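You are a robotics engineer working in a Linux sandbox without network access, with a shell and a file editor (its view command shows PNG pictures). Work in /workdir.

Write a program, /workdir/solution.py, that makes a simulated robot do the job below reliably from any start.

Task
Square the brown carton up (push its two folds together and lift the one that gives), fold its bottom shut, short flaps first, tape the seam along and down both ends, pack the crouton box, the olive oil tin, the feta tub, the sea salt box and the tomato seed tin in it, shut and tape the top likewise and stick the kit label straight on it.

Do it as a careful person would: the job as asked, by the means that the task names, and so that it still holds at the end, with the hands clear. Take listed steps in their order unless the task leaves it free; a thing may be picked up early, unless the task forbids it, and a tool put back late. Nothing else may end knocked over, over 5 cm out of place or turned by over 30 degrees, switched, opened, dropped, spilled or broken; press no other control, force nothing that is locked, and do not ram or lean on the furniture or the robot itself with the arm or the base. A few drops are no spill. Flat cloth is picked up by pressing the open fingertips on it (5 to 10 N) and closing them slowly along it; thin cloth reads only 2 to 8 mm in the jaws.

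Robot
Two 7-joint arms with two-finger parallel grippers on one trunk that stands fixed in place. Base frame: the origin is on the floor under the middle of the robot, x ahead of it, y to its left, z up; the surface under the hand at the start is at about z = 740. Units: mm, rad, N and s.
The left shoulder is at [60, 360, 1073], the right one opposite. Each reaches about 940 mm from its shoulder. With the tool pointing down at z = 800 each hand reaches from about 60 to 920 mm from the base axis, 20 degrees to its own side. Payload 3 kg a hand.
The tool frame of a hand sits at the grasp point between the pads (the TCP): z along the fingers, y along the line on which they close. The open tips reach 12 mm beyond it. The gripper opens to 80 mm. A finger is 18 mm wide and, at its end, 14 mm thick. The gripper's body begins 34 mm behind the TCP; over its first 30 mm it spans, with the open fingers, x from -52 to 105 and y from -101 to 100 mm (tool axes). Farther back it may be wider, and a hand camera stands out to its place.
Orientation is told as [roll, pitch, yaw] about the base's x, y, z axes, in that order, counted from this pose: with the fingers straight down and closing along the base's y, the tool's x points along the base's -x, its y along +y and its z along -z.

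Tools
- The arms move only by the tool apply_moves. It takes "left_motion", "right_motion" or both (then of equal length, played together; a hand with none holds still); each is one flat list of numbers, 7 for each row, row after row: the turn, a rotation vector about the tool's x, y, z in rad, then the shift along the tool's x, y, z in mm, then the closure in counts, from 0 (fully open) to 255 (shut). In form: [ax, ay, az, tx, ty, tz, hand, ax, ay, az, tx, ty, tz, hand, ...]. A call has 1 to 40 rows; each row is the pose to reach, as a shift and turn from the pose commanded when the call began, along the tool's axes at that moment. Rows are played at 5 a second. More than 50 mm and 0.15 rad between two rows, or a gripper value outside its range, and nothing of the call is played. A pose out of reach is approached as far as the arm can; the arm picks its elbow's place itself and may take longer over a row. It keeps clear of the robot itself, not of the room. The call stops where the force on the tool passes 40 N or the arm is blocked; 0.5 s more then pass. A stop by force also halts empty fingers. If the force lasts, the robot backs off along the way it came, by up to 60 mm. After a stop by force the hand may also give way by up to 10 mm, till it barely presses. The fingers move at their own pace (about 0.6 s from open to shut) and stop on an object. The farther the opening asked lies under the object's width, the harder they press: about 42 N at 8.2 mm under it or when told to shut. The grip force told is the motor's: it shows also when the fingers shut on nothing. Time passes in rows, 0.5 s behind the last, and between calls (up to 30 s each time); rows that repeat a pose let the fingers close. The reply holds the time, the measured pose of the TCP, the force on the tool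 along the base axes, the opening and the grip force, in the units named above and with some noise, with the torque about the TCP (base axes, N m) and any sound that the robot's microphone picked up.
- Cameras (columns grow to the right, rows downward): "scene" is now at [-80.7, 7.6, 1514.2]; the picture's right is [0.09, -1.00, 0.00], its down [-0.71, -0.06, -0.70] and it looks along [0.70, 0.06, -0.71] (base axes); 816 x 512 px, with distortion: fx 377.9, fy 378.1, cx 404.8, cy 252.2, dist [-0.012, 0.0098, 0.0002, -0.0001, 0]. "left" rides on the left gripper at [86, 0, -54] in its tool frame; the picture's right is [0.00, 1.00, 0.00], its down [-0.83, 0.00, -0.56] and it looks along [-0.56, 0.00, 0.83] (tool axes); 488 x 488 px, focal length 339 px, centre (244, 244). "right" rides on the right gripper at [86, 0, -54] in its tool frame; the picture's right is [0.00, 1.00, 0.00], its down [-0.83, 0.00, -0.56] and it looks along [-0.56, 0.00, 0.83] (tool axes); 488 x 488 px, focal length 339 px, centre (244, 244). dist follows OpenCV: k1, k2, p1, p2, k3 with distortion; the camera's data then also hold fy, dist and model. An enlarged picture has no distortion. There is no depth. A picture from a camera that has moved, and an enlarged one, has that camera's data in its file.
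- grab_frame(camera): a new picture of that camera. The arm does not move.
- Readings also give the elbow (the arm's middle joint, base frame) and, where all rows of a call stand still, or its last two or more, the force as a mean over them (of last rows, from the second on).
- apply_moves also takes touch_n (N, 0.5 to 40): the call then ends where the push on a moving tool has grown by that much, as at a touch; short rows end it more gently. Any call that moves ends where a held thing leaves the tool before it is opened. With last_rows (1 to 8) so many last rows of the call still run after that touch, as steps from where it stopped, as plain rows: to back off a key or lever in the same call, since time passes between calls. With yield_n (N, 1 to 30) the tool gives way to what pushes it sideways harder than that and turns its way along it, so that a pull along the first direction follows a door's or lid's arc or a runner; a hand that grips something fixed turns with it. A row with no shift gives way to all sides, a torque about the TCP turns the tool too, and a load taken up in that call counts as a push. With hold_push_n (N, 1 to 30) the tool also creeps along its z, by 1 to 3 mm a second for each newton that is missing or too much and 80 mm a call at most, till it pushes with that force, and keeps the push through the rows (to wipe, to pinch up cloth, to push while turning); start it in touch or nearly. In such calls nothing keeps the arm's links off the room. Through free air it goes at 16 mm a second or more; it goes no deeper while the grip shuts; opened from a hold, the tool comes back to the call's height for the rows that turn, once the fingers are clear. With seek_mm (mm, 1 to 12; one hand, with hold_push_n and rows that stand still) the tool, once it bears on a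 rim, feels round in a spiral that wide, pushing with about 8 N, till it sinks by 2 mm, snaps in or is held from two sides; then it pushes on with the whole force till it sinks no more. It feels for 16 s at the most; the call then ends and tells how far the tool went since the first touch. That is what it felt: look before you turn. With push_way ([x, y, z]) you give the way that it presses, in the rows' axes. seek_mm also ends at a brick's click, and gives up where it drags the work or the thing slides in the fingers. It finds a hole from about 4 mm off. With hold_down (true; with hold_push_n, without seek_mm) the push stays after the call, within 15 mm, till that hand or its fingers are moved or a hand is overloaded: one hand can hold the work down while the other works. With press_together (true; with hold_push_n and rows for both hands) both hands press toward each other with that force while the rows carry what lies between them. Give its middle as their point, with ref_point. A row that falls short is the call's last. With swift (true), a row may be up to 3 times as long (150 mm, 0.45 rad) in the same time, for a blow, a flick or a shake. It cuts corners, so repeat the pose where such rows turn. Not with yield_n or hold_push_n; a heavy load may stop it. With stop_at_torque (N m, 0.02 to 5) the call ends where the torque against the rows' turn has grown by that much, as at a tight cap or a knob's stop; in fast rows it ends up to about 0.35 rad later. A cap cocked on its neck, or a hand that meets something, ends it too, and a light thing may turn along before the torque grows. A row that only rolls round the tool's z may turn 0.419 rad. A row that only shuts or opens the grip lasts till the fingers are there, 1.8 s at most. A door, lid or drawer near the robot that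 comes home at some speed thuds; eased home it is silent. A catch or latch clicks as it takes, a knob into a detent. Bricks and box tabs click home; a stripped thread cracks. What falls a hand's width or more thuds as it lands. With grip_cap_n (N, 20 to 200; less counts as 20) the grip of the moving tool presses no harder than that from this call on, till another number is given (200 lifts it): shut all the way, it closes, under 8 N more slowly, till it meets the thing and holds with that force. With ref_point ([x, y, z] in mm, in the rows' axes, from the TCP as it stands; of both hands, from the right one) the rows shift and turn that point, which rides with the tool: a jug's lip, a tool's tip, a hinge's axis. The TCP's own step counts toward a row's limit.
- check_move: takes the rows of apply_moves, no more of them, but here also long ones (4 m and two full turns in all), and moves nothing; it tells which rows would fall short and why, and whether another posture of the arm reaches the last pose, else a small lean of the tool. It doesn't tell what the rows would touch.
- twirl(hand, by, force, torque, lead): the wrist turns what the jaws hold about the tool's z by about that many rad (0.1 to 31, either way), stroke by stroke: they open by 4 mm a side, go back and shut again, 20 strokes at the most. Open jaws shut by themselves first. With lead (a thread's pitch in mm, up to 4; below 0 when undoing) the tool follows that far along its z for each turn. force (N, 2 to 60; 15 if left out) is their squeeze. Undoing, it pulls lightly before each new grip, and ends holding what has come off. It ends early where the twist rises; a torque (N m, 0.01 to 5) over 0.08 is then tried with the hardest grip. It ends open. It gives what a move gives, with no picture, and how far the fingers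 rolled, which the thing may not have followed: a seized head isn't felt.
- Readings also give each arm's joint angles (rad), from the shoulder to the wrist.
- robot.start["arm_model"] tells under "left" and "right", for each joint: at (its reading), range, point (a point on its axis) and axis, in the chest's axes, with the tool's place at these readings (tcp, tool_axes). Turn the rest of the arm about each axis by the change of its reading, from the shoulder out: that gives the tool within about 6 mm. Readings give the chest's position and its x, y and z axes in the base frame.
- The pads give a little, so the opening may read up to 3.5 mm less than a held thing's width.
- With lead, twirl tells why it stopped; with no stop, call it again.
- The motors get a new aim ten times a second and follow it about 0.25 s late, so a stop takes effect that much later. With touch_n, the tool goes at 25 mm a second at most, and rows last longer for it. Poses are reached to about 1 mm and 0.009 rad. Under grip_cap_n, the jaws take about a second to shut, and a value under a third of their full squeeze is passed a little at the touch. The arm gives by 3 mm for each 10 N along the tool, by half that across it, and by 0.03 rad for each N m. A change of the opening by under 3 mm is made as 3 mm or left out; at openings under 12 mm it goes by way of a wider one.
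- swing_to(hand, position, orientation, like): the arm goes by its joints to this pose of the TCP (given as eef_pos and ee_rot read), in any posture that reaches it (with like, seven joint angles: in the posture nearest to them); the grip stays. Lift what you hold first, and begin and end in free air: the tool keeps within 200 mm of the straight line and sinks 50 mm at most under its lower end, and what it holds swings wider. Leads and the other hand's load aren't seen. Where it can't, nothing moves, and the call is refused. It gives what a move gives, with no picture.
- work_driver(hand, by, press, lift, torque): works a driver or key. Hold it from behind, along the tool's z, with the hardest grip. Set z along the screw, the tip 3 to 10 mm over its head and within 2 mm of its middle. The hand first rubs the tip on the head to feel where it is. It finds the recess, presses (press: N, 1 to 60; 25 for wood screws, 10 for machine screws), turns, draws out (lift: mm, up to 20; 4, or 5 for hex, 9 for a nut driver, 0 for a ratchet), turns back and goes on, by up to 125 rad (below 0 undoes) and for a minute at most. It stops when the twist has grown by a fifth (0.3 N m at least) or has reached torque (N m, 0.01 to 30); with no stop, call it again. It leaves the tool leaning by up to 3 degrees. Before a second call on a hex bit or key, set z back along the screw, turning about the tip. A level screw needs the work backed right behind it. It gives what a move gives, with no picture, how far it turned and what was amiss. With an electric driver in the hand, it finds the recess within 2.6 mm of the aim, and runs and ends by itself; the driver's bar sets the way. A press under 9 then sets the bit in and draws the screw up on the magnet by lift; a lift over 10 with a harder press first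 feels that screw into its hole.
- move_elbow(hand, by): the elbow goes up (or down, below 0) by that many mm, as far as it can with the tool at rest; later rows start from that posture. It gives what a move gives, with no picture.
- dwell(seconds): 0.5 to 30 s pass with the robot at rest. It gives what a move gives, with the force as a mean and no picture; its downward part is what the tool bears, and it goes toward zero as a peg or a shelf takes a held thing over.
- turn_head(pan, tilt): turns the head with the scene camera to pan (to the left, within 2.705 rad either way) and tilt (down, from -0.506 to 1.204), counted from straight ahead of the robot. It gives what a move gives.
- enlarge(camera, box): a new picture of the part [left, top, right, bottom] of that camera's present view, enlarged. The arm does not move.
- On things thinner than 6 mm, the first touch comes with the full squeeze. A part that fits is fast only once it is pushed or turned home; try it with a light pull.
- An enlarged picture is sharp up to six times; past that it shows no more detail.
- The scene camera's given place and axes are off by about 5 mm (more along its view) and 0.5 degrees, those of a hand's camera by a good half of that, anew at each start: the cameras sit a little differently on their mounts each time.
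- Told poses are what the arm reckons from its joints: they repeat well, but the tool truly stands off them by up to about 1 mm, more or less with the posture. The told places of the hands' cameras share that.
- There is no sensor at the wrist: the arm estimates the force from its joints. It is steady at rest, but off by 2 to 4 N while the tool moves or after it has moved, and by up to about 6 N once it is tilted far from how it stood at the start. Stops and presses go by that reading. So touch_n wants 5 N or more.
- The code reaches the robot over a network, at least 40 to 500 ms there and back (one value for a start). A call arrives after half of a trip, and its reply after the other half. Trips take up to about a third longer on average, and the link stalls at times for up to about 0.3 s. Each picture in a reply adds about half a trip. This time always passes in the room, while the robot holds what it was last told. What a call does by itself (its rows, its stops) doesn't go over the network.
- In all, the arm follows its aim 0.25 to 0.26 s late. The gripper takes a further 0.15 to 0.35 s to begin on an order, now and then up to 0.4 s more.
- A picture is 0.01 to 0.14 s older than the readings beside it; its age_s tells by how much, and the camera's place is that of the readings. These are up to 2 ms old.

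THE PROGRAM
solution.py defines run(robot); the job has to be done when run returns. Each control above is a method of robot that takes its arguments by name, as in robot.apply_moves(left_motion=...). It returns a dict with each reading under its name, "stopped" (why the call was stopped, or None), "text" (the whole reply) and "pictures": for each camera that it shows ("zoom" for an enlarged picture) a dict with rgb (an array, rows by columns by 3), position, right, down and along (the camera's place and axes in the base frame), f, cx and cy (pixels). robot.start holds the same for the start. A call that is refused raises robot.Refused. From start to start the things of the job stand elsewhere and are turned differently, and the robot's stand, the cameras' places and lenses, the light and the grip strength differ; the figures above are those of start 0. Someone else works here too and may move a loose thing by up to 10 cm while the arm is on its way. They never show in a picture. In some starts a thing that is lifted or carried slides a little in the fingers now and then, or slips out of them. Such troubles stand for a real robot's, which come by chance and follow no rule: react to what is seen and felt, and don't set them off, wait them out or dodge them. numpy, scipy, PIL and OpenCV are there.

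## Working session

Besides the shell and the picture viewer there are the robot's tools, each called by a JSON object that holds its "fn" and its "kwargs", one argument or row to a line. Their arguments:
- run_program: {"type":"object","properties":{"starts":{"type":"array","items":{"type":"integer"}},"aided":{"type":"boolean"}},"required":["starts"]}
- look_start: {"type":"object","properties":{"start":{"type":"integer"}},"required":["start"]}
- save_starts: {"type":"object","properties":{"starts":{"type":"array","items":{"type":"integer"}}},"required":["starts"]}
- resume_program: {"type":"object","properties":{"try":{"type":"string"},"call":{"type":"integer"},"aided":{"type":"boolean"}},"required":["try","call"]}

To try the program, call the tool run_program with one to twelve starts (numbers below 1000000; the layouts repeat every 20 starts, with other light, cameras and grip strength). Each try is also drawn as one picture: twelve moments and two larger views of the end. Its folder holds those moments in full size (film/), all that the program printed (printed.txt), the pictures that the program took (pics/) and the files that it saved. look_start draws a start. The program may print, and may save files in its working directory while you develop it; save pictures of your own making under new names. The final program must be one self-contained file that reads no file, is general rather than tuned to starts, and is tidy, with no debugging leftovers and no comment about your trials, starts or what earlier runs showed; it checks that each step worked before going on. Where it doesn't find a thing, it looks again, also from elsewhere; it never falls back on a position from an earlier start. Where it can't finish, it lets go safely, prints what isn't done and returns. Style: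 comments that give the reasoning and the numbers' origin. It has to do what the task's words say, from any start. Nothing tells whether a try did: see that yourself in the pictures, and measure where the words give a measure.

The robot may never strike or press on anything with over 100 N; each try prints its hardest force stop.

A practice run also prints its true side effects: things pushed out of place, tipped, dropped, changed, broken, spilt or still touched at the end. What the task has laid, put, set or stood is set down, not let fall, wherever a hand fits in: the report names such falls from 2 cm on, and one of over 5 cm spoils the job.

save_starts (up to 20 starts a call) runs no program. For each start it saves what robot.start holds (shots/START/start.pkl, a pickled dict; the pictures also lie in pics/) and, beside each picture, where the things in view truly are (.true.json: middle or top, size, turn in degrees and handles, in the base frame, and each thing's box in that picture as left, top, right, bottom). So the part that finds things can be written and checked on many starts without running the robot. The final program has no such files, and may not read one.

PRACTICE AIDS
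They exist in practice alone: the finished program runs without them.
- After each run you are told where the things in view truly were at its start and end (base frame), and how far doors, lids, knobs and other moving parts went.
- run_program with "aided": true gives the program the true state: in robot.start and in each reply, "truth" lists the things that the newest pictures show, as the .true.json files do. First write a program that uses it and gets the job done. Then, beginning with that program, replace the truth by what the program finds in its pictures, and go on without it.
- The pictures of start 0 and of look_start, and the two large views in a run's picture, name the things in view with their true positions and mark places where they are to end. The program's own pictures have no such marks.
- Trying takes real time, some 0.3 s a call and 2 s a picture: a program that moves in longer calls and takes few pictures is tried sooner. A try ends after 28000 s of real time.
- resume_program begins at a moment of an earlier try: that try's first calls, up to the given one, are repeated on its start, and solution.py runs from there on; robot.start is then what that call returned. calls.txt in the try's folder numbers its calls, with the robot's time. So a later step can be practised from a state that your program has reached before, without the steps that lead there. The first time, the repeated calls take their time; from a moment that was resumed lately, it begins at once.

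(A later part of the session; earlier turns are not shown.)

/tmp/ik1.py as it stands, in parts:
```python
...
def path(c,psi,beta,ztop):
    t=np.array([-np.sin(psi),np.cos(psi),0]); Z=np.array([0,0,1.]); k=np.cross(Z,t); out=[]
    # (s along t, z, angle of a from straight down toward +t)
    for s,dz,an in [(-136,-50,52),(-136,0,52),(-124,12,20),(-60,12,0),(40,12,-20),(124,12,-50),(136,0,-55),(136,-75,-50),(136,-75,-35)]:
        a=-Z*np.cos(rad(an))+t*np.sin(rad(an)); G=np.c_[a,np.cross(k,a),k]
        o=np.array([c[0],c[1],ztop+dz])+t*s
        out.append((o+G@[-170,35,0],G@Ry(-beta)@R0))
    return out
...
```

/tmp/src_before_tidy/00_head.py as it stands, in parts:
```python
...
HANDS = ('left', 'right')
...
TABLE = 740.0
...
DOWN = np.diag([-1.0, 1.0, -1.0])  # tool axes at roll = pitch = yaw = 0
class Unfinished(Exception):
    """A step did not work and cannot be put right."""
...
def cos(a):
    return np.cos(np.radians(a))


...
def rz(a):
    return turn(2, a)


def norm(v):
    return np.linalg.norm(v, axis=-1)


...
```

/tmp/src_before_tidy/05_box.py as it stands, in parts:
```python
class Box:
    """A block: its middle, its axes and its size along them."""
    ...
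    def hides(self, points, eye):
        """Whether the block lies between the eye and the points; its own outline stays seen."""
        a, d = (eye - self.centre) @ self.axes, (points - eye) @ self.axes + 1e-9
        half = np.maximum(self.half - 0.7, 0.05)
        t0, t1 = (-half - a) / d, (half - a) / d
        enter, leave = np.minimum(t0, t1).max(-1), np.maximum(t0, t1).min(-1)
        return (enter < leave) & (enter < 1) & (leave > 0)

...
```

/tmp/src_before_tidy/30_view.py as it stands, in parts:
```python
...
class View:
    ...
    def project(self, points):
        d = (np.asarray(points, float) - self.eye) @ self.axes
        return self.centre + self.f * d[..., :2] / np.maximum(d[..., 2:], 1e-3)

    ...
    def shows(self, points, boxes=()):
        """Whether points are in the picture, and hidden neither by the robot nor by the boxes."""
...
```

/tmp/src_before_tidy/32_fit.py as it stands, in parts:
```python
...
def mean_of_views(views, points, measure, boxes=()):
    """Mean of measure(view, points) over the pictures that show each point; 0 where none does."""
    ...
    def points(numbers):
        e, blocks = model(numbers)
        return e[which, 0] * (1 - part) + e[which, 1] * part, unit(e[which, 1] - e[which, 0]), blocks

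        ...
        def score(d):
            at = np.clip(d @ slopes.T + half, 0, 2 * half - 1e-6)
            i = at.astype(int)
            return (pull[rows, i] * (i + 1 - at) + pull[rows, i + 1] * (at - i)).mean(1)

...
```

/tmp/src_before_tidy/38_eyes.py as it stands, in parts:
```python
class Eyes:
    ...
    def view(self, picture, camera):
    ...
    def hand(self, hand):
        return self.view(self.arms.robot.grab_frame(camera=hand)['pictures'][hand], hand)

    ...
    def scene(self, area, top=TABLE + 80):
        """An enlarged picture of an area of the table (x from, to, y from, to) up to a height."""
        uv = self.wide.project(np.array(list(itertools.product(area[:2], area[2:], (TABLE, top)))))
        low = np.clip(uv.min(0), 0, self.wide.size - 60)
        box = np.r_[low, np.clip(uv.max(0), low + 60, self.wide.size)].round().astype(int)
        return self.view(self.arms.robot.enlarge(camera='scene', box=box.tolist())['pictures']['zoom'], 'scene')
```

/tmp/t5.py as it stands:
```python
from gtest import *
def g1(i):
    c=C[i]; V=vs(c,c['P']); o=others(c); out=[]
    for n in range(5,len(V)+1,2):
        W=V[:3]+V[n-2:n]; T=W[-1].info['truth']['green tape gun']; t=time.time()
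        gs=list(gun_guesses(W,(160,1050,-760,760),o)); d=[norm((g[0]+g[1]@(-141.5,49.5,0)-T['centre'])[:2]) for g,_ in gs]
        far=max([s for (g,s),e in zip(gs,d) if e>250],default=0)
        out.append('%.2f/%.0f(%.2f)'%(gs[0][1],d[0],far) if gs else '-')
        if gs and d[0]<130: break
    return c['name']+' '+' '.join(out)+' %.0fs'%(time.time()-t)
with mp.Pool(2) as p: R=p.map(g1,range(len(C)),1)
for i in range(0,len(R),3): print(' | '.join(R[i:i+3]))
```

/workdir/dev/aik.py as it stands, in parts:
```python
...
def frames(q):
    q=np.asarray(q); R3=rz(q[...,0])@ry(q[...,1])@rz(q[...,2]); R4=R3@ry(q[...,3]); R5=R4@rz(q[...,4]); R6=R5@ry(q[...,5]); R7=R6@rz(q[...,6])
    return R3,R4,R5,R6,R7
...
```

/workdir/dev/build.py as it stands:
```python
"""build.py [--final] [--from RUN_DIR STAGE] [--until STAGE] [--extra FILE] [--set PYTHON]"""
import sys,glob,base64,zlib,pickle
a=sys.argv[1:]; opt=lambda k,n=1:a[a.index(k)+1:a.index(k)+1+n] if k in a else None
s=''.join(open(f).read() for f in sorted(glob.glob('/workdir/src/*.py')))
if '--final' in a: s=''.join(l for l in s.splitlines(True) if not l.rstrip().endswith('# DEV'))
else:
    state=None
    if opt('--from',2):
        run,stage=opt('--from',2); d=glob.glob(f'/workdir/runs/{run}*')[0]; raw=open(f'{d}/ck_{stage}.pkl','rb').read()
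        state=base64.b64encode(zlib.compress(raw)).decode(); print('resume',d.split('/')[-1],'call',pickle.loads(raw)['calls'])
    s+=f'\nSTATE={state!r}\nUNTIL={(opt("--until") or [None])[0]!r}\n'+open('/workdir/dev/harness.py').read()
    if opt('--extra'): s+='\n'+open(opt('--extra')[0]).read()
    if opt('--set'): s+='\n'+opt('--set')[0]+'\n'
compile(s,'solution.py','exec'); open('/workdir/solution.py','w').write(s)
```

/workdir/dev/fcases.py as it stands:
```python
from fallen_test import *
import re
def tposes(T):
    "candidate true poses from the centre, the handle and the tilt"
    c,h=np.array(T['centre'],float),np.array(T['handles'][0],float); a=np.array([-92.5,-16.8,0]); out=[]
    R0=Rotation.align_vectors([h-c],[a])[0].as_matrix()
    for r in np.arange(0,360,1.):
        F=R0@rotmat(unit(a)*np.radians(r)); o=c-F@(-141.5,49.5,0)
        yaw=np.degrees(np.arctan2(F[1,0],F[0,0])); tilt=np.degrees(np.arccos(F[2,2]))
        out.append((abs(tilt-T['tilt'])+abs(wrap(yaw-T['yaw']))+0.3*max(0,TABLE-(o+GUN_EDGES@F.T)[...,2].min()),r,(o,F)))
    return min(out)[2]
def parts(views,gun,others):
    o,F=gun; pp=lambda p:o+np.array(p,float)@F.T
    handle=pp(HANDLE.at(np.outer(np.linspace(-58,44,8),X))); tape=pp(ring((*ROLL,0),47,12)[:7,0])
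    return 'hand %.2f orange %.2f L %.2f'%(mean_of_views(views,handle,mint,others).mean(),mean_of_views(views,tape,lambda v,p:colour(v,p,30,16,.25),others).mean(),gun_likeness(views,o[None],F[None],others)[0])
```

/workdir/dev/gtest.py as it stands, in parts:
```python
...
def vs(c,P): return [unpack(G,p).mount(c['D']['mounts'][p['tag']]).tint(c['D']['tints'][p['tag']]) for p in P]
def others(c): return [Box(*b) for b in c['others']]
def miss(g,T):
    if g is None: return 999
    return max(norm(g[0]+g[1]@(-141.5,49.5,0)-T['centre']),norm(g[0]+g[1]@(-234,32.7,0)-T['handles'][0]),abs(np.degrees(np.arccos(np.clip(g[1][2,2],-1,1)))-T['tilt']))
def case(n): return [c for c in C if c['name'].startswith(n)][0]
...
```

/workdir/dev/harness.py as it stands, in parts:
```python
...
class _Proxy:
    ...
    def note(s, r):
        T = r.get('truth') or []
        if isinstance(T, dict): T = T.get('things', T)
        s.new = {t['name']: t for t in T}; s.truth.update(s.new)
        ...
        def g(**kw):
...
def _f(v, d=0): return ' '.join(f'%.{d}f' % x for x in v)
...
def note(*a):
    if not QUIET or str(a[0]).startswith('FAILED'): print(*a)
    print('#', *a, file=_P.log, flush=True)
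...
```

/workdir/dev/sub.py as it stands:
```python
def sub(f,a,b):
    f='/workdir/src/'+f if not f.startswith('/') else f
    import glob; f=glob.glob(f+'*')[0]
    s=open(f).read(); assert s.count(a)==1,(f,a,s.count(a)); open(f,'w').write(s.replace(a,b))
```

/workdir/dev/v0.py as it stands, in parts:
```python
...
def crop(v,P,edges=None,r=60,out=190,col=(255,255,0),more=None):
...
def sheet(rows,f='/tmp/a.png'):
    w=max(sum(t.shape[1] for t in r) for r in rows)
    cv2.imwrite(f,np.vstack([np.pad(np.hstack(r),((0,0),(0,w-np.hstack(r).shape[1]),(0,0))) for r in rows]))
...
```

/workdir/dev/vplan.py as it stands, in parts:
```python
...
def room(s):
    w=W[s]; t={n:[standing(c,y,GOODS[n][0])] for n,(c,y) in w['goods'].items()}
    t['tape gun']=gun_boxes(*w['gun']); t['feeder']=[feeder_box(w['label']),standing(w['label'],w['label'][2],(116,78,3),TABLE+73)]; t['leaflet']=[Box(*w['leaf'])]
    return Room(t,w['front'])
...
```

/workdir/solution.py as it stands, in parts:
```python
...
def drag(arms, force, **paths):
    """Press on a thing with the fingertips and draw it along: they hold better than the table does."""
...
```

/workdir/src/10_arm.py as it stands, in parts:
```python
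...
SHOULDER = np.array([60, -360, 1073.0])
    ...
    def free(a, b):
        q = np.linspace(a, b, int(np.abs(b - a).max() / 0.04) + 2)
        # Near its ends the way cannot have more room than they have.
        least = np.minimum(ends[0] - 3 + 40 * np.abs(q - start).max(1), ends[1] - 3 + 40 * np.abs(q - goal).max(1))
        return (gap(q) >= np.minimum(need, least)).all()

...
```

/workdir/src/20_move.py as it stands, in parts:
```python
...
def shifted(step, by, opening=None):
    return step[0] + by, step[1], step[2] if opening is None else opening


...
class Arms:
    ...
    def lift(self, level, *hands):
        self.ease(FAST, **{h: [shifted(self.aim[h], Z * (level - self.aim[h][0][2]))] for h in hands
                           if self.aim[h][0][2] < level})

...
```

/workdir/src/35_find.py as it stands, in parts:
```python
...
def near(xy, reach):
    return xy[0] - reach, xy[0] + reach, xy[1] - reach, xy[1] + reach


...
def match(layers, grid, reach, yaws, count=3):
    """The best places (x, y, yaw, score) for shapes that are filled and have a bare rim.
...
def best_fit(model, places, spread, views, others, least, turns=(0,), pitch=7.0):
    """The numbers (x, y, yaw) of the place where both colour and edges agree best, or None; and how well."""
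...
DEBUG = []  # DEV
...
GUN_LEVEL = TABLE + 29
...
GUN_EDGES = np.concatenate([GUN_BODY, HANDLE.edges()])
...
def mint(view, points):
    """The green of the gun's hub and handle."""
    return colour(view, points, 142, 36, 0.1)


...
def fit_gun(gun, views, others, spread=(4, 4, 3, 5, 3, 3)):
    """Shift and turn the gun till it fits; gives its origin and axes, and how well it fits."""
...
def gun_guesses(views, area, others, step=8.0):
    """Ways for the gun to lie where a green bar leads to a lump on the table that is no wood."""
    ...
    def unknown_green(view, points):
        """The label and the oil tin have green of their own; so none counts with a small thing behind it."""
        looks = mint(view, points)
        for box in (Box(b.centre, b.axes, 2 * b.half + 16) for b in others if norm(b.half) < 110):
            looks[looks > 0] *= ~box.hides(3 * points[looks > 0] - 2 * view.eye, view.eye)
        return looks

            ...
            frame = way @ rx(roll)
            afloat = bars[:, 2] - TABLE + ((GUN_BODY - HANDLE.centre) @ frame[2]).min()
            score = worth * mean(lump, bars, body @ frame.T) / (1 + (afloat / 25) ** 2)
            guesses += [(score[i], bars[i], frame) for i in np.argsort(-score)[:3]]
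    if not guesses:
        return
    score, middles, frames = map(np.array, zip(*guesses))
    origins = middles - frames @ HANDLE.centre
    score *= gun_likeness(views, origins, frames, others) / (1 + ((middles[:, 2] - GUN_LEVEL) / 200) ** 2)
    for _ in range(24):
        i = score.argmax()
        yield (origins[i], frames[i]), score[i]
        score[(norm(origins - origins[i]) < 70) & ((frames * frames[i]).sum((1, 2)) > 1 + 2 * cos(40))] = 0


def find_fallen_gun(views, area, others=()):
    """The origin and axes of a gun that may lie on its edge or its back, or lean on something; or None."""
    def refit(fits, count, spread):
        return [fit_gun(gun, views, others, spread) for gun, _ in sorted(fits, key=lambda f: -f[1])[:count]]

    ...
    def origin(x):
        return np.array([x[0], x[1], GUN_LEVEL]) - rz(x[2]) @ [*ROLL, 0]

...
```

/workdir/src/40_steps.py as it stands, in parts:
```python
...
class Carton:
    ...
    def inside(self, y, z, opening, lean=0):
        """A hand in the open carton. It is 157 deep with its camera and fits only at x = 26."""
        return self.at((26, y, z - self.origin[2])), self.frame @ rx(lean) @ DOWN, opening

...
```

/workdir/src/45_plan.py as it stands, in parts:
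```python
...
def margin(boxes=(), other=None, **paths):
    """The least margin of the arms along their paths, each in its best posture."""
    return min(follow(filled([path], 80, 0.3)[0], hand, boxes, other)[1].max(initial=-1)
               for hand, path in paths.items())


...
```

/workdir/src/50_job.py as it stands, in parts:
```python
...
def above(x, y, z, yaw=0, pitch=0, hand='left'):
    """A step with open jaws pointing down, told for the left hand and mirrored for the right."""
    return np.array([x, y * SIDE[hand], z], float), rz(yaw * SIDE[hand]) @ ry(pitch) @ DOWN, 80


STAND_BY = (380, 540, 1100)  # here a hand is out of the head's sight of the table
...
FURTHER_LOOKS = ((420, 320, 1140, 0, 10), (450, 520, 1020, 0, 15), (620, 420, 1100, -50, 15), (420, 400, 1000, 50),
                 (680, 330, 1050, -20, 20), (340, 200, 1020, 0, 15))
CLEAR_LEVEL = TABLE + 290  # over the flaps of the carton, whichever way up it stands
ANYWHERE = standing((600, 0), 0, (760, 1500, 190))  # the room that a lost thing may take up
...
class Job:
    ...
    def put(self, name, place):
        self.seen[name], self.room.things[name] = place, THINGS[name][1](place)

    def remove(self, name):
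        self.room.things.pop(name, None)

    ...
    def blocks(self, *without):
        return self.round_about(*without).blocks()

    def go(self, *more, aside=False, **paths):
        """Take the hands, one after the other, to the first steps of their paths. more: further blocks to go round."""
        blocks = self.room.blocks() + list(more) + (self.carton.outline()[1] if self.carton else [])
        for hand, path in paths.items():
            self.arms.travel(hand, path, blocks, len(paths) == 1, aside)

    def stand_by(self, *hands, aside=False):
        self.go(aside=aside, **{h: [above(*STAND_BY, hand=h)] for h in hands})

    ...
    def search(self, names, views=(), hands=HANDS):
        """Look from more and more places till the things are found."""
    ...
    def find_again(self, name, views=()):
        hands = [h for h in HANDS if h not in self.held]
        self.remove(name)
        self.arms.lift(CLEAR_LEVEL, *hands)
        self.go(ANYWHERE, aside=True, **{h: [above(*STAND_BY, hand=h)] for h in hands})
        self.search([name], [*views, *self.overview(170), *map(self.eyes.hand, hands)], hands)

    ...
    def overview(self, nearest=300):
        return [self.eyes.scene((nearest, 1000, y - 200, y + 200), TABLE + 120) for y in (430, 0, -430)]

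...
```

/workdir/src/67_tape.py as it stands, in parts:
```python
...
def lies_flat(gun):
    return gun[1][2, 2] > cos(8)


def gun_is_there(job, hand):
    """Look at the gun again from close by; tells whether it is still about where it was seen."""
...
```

```bash
cd /workdir && cat > /tmp/e.py <<'E'
from sub import sub
sub('35_', '''    def unknown_green(view, points):
        """The label and the oil tin have green of their own; so none counts with a small thing behind it."""
        looks = mint(view, points)
        for box in (Box(b.centre, b.axes, 2 * b.half + 16) for b in others if norm(b.half) < 110):
            looks[looks > 0] *= ~box.hides(3 * points[looks > 0] - 2 * view.eye, view.eye)
        return looks

''', '')
sub('35_', 'mean_of_views(views, grid, unknown_green, others)', 'mean_of_views(views, grid, mint, others)')
sub('35_', '''    """Ways for the gun to lie where a green bar leads to a lump on the table that is no wood."""''',
 '''    """Ways for the gun to lie, the likeliest first: a green bar leads to a lump on the table that is no wood."""''')
sub('35_', '''    for _ in range(24):
        i = score.argmax()
        yield (origins[i], frames[i]), score[i]
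''', '''    while score.max() > 0.05:
        i = score.argmax()
        yield (origins[i], frames[i]), score[i]
''')
sub('35_', "refit(gun_guesses(views, area, others), 24, (7, 7, 6, 9, 4, 4))", "refit(itertools.islice(gun_guesses(views, area, others), 20), 20, (7, 7, 6, 9, 4, 4))")
sub('35_', '''    """The gun's origin and axes, or None. Unless it has fallen, it lies on its plate."""''', '''    """The origin and axes of the gun as it lies on its plate, or None."""''')
sub('35_', '''    x, quality = best_fit(model, match(layers, grid, 200, np.arange(-180, 180, 5), 2), (4, 4, 3), views, others, 0.45)
    gun = None if x is None else (origin(x), rz(x[2]))
    if quality > 0.58 or len(views) < 3:  # it takes pictures from several sides to tell how a fallen gun lies
        return gun
    return find_fallen_gun(views, area, others) or gun
''', '''    x = best_fit(model, match(layers, grid, 200, np.arange(-180, 180, 5), 2), (4, 4, 3), views, others, 0.45)[0]
    return None if x is None else (origin(x), rz(x[2]))
''')
sub('35_', '''def gun_likeness(''', '''def lies_flat(gun):
    return gun[1][2, 2] > cos(8)


def gun_middle(gun):
    return gun[0] + gun[1] @ (-140, 45, 0)


def gun_likeness(''')
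sub('35_', '''    gun, quality = max(fits, key=lambda f: f[1], default=(None, 0))
    return gun if quality > 0.45 else None
''', '''    gun, quality = max(fits, key=lambda f: f[1], default=(None, 0))
    return gun if quality > 0.45 else None
''')
sub('50_', '''    def find_again(self, name, views=()):
        hands = [h for h in HANDS if h not in self.held]
        self.remove(name)
        self.arms.lift(CLEAR_LEVEL, *hands)
        self.go(ANYWHERE, aside=True, **{h: [above(*STAND_BY, hand=h)] for h in hands})
        self.search([name], [*views, *self.overview(170), *map(self.eyes.hand, hands)], hands)
''', '''    def find_again(self, name):
        hands = [h for h in HANDS if h not in self.held]
        self.remove(name)
        self.arms.lift(CLEAR_LEVEL, *hands)
        self.go(ANYWHERE, aside=True, **{h: [above(*STAND_BY, hand=h)] for h in hands})
        if name == 'tape gun' and self.gun_taken:
            return find_lost_gun(self)
        self.search([name], [*self.overview(170), *map(self.eyes.hand, hands)], hands)
''')
sub('67_', '''def lies_flat(gun):
    return gun[1][2, 2] > cos(8)


''', '''def views_round(job, spot):
    """Pictures of a spot from the head and from all sides that the right hand can get to."""
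    views, toward = [job.eyes.scene(near(spot, 260), TABLE + 200)], spot - SHOULDER
    for turned in (90, 30, -30, -90):
        # The camera then sees the spot in the middle of what the fingers leave free.
        frame = rz(np.degrees(np.arctan2(toward[1], toward[0])) + turned)
        step = np.r_[spot[:2], TABLE + 340] - 60 * frame[:, 0], frame @ DOWN, 80
        if margin(job.blocks() + [ANYWHERE], right=[step]) > 0:
            with contextlib.suppress(Stopped):
                job.go(ANYWHERE, right=[step])
                views.append(job.eyes.hand('right'))
    return views


def find_lost_gun(job):
    """From afar the gun's green handle can be made out, but not how it lies; so go and look at it from close by.

    Each try takes new pictures, as a gun that lies on its back can creep on over the table.
    """
    area, examined = (job.room.front - 100, job.room.front + 670, -760, 400), []  # the wall is 700 mm back
    for look in (STAND_BY,) + FURTHER_LOOKS:
        job.go(ANYWHERE, aside=True, **{h: [above(*look, hand=h)] for h in HANDS})
        views = job.overview(170) + [job.eyes.hand(h) for h in HANDS]
        guesses = [(gun_middle(gun), score) for gun, score in gun_guesses(views, area, job.blocks())]
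        if not guesses:
            continue
        spot = max(guesses, key=lambda g: g[1] * 0.6 ** sum(norm(g[0] - old) < 150 for old in examined))[0]
        examined.append(spot)
        note('glimpse', _f(spot), '%.2f' % guesses[0][1])  # DEV
        job.stand_by('left')
        views = views_round(job, spot)
        gun = find_fallen_gun(views, near(spot, 300), job.blocks())
        if gun:
            return job.put('tape gun', gun)
    raise Unfinished('cannot find the tape gun')


''')
sub('67_', '''    gun, quality = fit_gun(job.seen['tape gun'], views, job.blocks('tape gun'))
    note('refit gun q%.2f' % quality)  # DEV
    if quality < 0.4:
        job.find_again('tape gun', views)
        return False
''', '''    gun = job.seen['tape gun']
    for spread in ((9, 9, 3, 5, 3, 4), (4, 4, 3, 5, 3, 3)):
        gun, quality = fit_gun(gun, views, job.blocks('tape gun'), spread)
    note('refit gun q%.2f' % quality)  # DEV
    if quality < 0.4:
        job.remove('tape gun')
        return False
''')
sub('67_', '''    job.go(**{hand: [shifted(path[0], 110 * Z)] + path})
    if gun_is_there(job, hand):
        drag(job.arms, 12, **{hand: path})
        job.remove('tape gun')
''', '''    job.go(**{hand: [shifted(path[0], 110 * Z)] + path})
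    job.remove('tape gun')
    drag(job.arms, 12, **{hand: path})
''')
E
./py /tmp/e.py; grep -n "SHOULDER =\|MIRROR =\|^SIDE" src/*.py; grep -n "^def drag" -A28 src/*.py | cut -d- -f3-
```

```text
src/00_head.py:21:SIDE = {'left': 1, 'right': -1}
src/10_arm.py:10:SHOULDER = np.array([60, -360, 1073.0])
src/10_arm.py:12:MIRROR = {'left': np.diag([1.0, -1, 1]), 'right': np.eye(3)}
src/55_goods.py:9:def drag(arms, force, **paths):
    """Press on a thing with the fingertips and draw it along: they hold better than the table does."""
    arms.move(25, **{h: [shifted(p[0], 14 * Z)] for h, p in paths.items()})
    arms.move(CREEP, **{h: [shifted(p[0], 4 * Z)] for h, p in paths.items()})
    if arms.press(force, 16, **{h: -Z for h in paths}):
        arms.move(**{h: [shifted(s, arms.aim[h][0] - p[0][0]) for s in p] for h, p in paths.items()})
    arms.nudge(**{h: 12 * Z for h in paths})
    arms.nudge(FAST, **{h: 90 * Z for h in paths})


def hand_for(box):
    return 'left' if box.centre[1] > -60 else 'right'


def easiest(hand, options, blocks):
    """Of several paths, the one with most room for the hand and most freedom for the arm."""
    def worth(path):
        freedom = margin(blocks, **{hand: [shifted(path[0], 70 * Z)] + path})
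        return min(gap_to(blocks, *path), 14) + np.interp(freedom, (-1, 0, 0.4), (-150, 0, 10))

    return max(options, key=worth)


def draw_out(job, name):
    """Slide one of the goods to where the hand has room to grasp it. If it is hemmed in, a neighbour goes first."""
    def slid(*without):
        """Where it would go without these things, and whether it could be grasped there."""
        goal = job.round_about(name, *without).for_good(box, hand, job.clutter, sliding=True)
        return goal, graspable(goal, job.blocks(name, *without))

src/67_tape.py:185:def drag_gun(job):
    """Draw a gun that cannot be grasped by the top of its roll to where there is more room."""
    boxes, room = gun_boxes(*job.seen['tape gun']), job.round_about('tape gun')
    points, middle = np.concatenate([skin(box) for box in boxes]), boxes[0].centre
    top = np.r_[middle[:2], max(top_of(box) for box in boxes[:5]) + 12]
    hand = hand_for(boxes[0])

    def worth(by):
        reach = norm((middle + by - MIRROR[hand] @ SHOULDER)[:2])
        return (sum(min(room.gap(points + by * part), 70) for part in (0.3, 0.6, 1)) - 0.5 * abs(reach - 520)
                - 3 * max(0, job.room.front + 90 - (middle + by)[0]) - 3 * max(0, abs((middle + by)[1]) - 460))

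    by = max((rz(a) @ (110, 0, 0) for a in range(0, 360, 15)), key=worth)
    presses = [(top, rz(yaw) @ ry(lean) @ DOWN, 12) for lean in (0, -20) for yaw in range(-180, 180, 15)]
    path = easiest(hand, [[p, shifted(p, by)] for p in presses], room.blocks())
    note('drag gun', _f(top), _f(by))  # DEV
    job.go(**{hand: [shifted(path[0], 110 * Z)] + path})
    job.remove('tape gun')
    drag(job.arms, 12, **{hand: path})


def take_gun(job):
    for _ in range(16):
        if 'tape gun' not in job.room.things:
            job.find_again('tape gun')
        note('gun', _f(job.seen['tape gun'][0] + job.seen['tape gun'][1] @ (-141.5, 49.5, 0)), _f(Rotation.from_matrix(job.seen['tape gun'][1]).as_euler('xyz', degrees=True)), 'true', *[_P.truth['green tape gun'][k] for k in ('centre', 'yaw', 'tilt')])  # DEV
        untouched = not job.gun_taken and not missed_before(job, 'right', GUN_GRIP)
        if lies_flat(job.seen['tape gun']) and (untouched or can_grip(job, 'right', GUN_GRIP)):
            if grasp_gun(job, 'right', GUN_GRIP):
```

```bash
cd /workdir && grep -n "def find_lost_gun\|def views_round\|def gun_middle" src/*.py && cat > /tmp/t8.py <<'E'
from gtest import *
def job_(a):
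    n,ks=a; c=case(n); V=vs(c,c['P']+c['close']); V=[V[k] for k in ks] if ks else V; o=others(c); T=V[-1].info['truth']['green tape gun']; P=np.array(T['centre'],float)
    V=[v for v in V if v.inside(v.project(P))]
    t=time.time(); DEBUG[:]=[0]; find_fallen_gun(V,near(P+(40,-30,0),300),o); F=sorted(DEBUG[-1],key=lambda f:-f[1]); DEBUG.clear()
    return f"{n} {len(V)} "+' '.join('%.2f/%.0f'%(q,miss(g,T)) for g,q in F)+' %.0fs'%(time.time()-t)
N=['106s2c333','106s3c279','107s1c263','107s11c182','107s2c409','107s2c254','107s1c187','105s112c256','105s112c331','107s5c302','107s5c246','107s1c227','107s0c275','107s0c345','107s2c447','107s3c196']
with mp.Pool(2) as p: R=p.map(job_,[(n,None) for n in N],1)
for i in range(0,len(R),2): print(' | '.join(R[i:i+2]))
E
OMP_NUM_THREADS=1 ./py /tmp/t8.py
```

```text
src/35_find.py:185:def gun_middle(gun):
src/67_tape.py:6:def views_round(job, spot):
src/67_tape.py:20:def find_lost_gun(job):
106s2c333 6 0.53/2 0.52/2 12s | 106s3c279 7 0.67/3 0.67/3 14s
107s1c263 6 0.46/4 0.46/4 13s | 107s11c182 7 0.19/131 0.12/229 13s
107s2c409 8 0.67/4 0.67/4 16s | 107s2c254 6 0.52/3 0.52/3 14s
107s1c187 6 0.59/2 0.59/2 10s | 105s112c256 7 0.72/2 0.72/2 13s
105s112c331 4 0.69/1 0.69/1 8s | 107s5c302 5 0.68/3 0.68/3 11s
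107s5c246 5 0.51/449 0.46/537 9s | 107s1c227 4 0.63/7 0.63/6 8s
107s0c275 5 0.69/2 0.69/2 12s | 107s0c345 5 0.69/2 0.68/2 12s
107s2c447 5 0.72/2 0.71/2 12s | 107s3c196 5 0.67/3 0.67/3 14s
```

```bash
cd /workdir && cat > /tmp/t9.py <<'E'
from gtest import *
def job_(n):
    c=case(n); V=vs(c,c['P']+c['close']); o=others(c); T=V[-1].info['truth']['green tape gun']; P=np.array(T['centre'],float)
    V=[v for v in V if v.inside(v.project(P))]; t=tposes(T); t,q=fit_gun(t,V,o)
    gs=list(gun_guesses(V,near(P+(40,-30,0),300),o))
    txt=f"{n} true {q:.2f} {parts(V,t,o)} {[v.info['truth']['green tape gun']['centre'][0] for v in V]}\n"+' '.join('%.2f:%s'%(s,err(g,T)) for g,s in gs[:6])+'\n near: '+' '.join('#%d %.2f:%s'%(i,s,err(g,T)) for i,(g,s) in enumerate(gs) if miss(g,T)<40)
    DEBUG[:]=[0]; find_fallen_gun(V,near(P+(40,-30,0),300),o); g,q=max(DEBUG[-1],key=lambda f:f[1]); DEBUG.clear()
    M=gun_middle(g); return txt+'\n'+parts(V,g,o),[crop(v,M,g[0]+GUN_EDGES@g[1].T,240,250) for v in V[:6]]
with mp.Pool(2) as p: R=p.map(job_,['107s11c182','107s5c246'],1)
for t,_ in R: print(t)
sheet([r for _,r in R])
E
OMP_NUM_THREADS=1 ./py /tmp/t9.py 2>/dev/null
```

```text
107s11c182 true 0.73 hand 0.88 orange 0.79 L 0.69 [795.0, 795.0, 795.0, 795.0, 795.0, 795.0, 795.0]
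0.54:408/282(-30,10) 0.52:353/228(-149,20) 0.47:380/253(-120,10) 0.44:377/253(-60,10) 0.44:248/304(-120,0) 0.42:288/166(-149,29)
 near: #20 0.28:  3/ 31(-90,29) #54 0.19: 19/ 15(-59,49) #104 0.14: 33/ 28(-90,50) #203 0.09: 37/ 21(-59,59)
hand 0.81 orange 0.15 L 0.44
107s5c246 true 0.41 hand 0.61 orange 0.60 L 0.59 [800.0, 800.0, 800.0, 796.0, 797.0]
0.51: 33/ 23(-120,-19) 0.42: 57/ 33(29,-19) 0.40: 36/ 33(180,-10) 0.38:123/295(-90,40) 0.37: 51/ 15(-30,-20) 0.32:479/412(150,20)
 near: #2 0.40: 36/ 33(180,-10) #44 0.17: 24/ 23(180,0) #65 0.14: 35/ 19(-149,-9) #138 0.08: 28/ 15(180,0)
hand 1.00 orange 0.57 L 0.79
```

View /tmp/a.png

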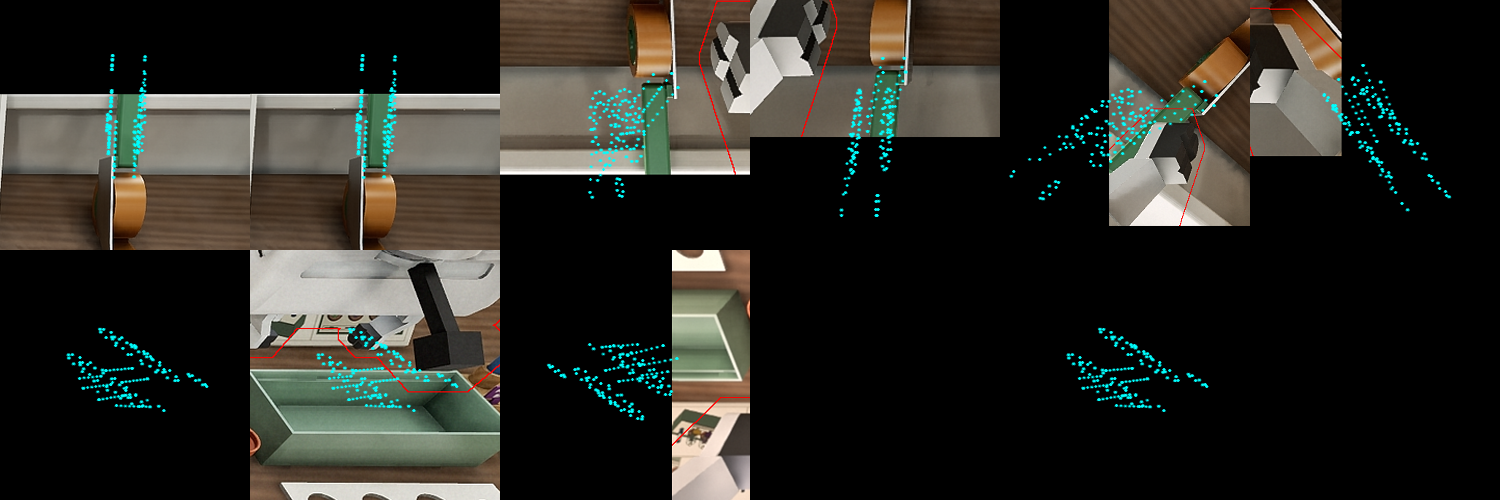

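```bash
cd /workdir && cat > /tmp/e.py <<'E'
from sub import sub
sub('35_', '''    score *= gun_likeness(views, origins, frames, others) / (1 + ((middles[:, 2] - GUN_LEVEL) / 200) ** 2)
''', '''    score *= gun_likeness(views, origins, frames, others) / (1 + ((middles[:, 2] - GUN_LEVEL) / 300) ** 2)
    for part in (middles, gun_middle((origins, frames))):  # what few pictures show is little to go by
        score *= np.minimum(sum(v.shows(part, others) for v in views) + 0.5, 3) / 3 * (part[:, 0] < area[1])
''')
sub('35_', "while score.max() > 0.05:", "while score.max() > 0.03:")
sub('35_', '''    gun, quality = max(fits, key=lambda f: f[1], default=(None, 0))
    return gun if quality > 0.45 else None
''', '''    gun, quality = max(fits, key=lambda f: f[1], default=(None, 0))
    return gun if quality > 0.42 and sum(v.shows(gun_middle(gun), others) for v in views) > 1 else None
''')
sub('67_', '''        gun = find_fallen_gun(views, near(spot, 300), job.blocks())
''', '''        gun = find_fallen_gun(views, np.clip(near(spot, 260), -900, area[1]), job.blocks())
''')
E
./py /tmp/e.py; sed -i 's/near(P+(40,-30,0),300),o); F/np.clip(near(P+(40,-30,0),260),-900,908 if "s11c" in n else 1100),o); F/' /tmp/t8.py; OMP_NUM_THREADS=1 ./py /tmp/t8.py; sed -i 's/(160,1050,-760,760)/(160,908 if "s11c" in c["name"] else 1000,-760,400)/' /tmp/t5.py;  OMP_NUM_THREADS=1 ./py /tmp/t5.py
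```

```text
106s2c333 6 0.53/2 0.53/2 12s | 106s3c279 7 0.67/3 0.67/3 15s
107s1c263 6 0.46/4 0.46/4 13s | 107s11c182 7 0.73/3 0.73/3 13s
107s2c409 8 0.67/3 0.67/4 17s | 107s2c254 6 0.52/3 0.52/3 14s
107s1c187 6 0.59/2 0.59/2 10s | 105s112c256 7 0.72/2 0.72/2 13s
105s112c331 4 0.69/1 0.69/1 8s | 107s5c302 5 0.68/3 0.68/3 11s
107s5c246 5 0.25/323 0.00/330 8s | 107s1c227 4 0.63/7 0.63/6 8s
107s0c275 5 0.69/2 0.69/2 12s | 107s0c345 5 0.69/2 0.68/2 12s
107s2c447 5 0.72/2 0.71/2 10s | 107s3c196 5 0.67/3 0.67/3 11s
105s112c232 0.55/114(0.11) 10s | 105s112c256 0.37/59(0.12) 8s | 105s112c302 0.65/3(0.18) 10s
105s112c331 0.46/19(0.18) 9s | 106s0c181 0.64/7(0.33) 11s | 106s1c181 0.66/4(0.08) 11s
106s1c239 0.60/4(0.09) 11s | 106s11c232 0.45/25(0.21) 12s | 106s11c295 0.61/8(0.20) 11s
106s2c178 0.67/10(0.10) 11s | 106s2c209 0.65/7(0.08) 11s | 106s2c238 0.54/5(0.16) 10s
106s2c302 0.54/31(0.17) 10s | 106s2c333 0.16/583(0.16) 0.13/583(0.13) 0.15/639(0.15) 0.14/583(0.14) 0.11/602(0.11) 0.19/38(0.10) 11s | 106s3c192 0.62/4(0.15) 12s
106s3c249 0.84/6(0.18) 11s | 106s3c279 0.51/9(0.14) 10s | 106s4c185 0.63/10(0.29) 10s
106s4c246 0.57/7(0.27) 10s | 106s4c310 0.49/8(0.24) 10s | 107s0c181 0.53/53(0.26) 10s
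107s0c204 0.63/4(0.21) 10s | 107s0c275 0.76/27(0.09) 11s | 107s0c345 0.76/23(0.07) 11s
107s1c187 0.42/26(0.10) 9s | 107s1c227 0.51/23(0.14) 10s | 107s1c263 0.33/160(0.09) 0.44/23(0.06) 10s
107s11c182 0.38/100(0.20) 9s | 107s12c162 0.42/39(0.13) 9s | 107s12c222 0.53/23(0.13) 9s
107s12c260 0.56/6(0.12) 10s | 107s12c289 0.73/5(0.23) 10s | 107s12c315 0.63/3(0.13) 11s
107s12c379 0.74/5(0.17) 11s | 107s12c410 0.74/4(0.24) 11s | 107s12c472 0.63/10(0.13) 9s
107s12c501 0.70/11(0.07) 10s | 107s13c177 0.70/13(0.13) 10s | 107s13c244 0.60/11(0.13) 8s
107s13c274 0.59/6(0.12) 11s | 107s13c302 0.58/12(0.14) 11s | 107s13c360 0.61/9(0.13) 11s
107s13c395 0.30/27(0.13) 9s | 107s2c224 0.57/42(0.20) 10s | 107s2c254 0.58/23(0.15) 12s
107s2c289 0.56/9(0.19) 11s | 107s2c347 0.56/11(0.19) 11s | 107s2c409 0.50/86(0.18) 11s
107s2c447 0.59/13(0.19) 11s | 107s3c196 0.60/220(0.14) 11s | 107s5c159 0.72/6(0.11) 10s
107s5c219 0.49/34(0.08) 10s | 107s5c246 0.56/40(0.09) 9s | 107s5c271 0.46/92(0.08) 10s
107s5c302 0.47/83(0.09) 10s | 107s5c331 0.68/8(0.17) 10s | 107s5c390 0.48/42(0.11) 10s
107s5c419 0.68/6(0.13) 10s
```

```bash
cd /workdir && ./py dev/build.py --extra x/drop2.py --until turn_upright --set "SEED=1;TRIPS=3;IN_TAPING=0"
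```

```text
(no output)
```

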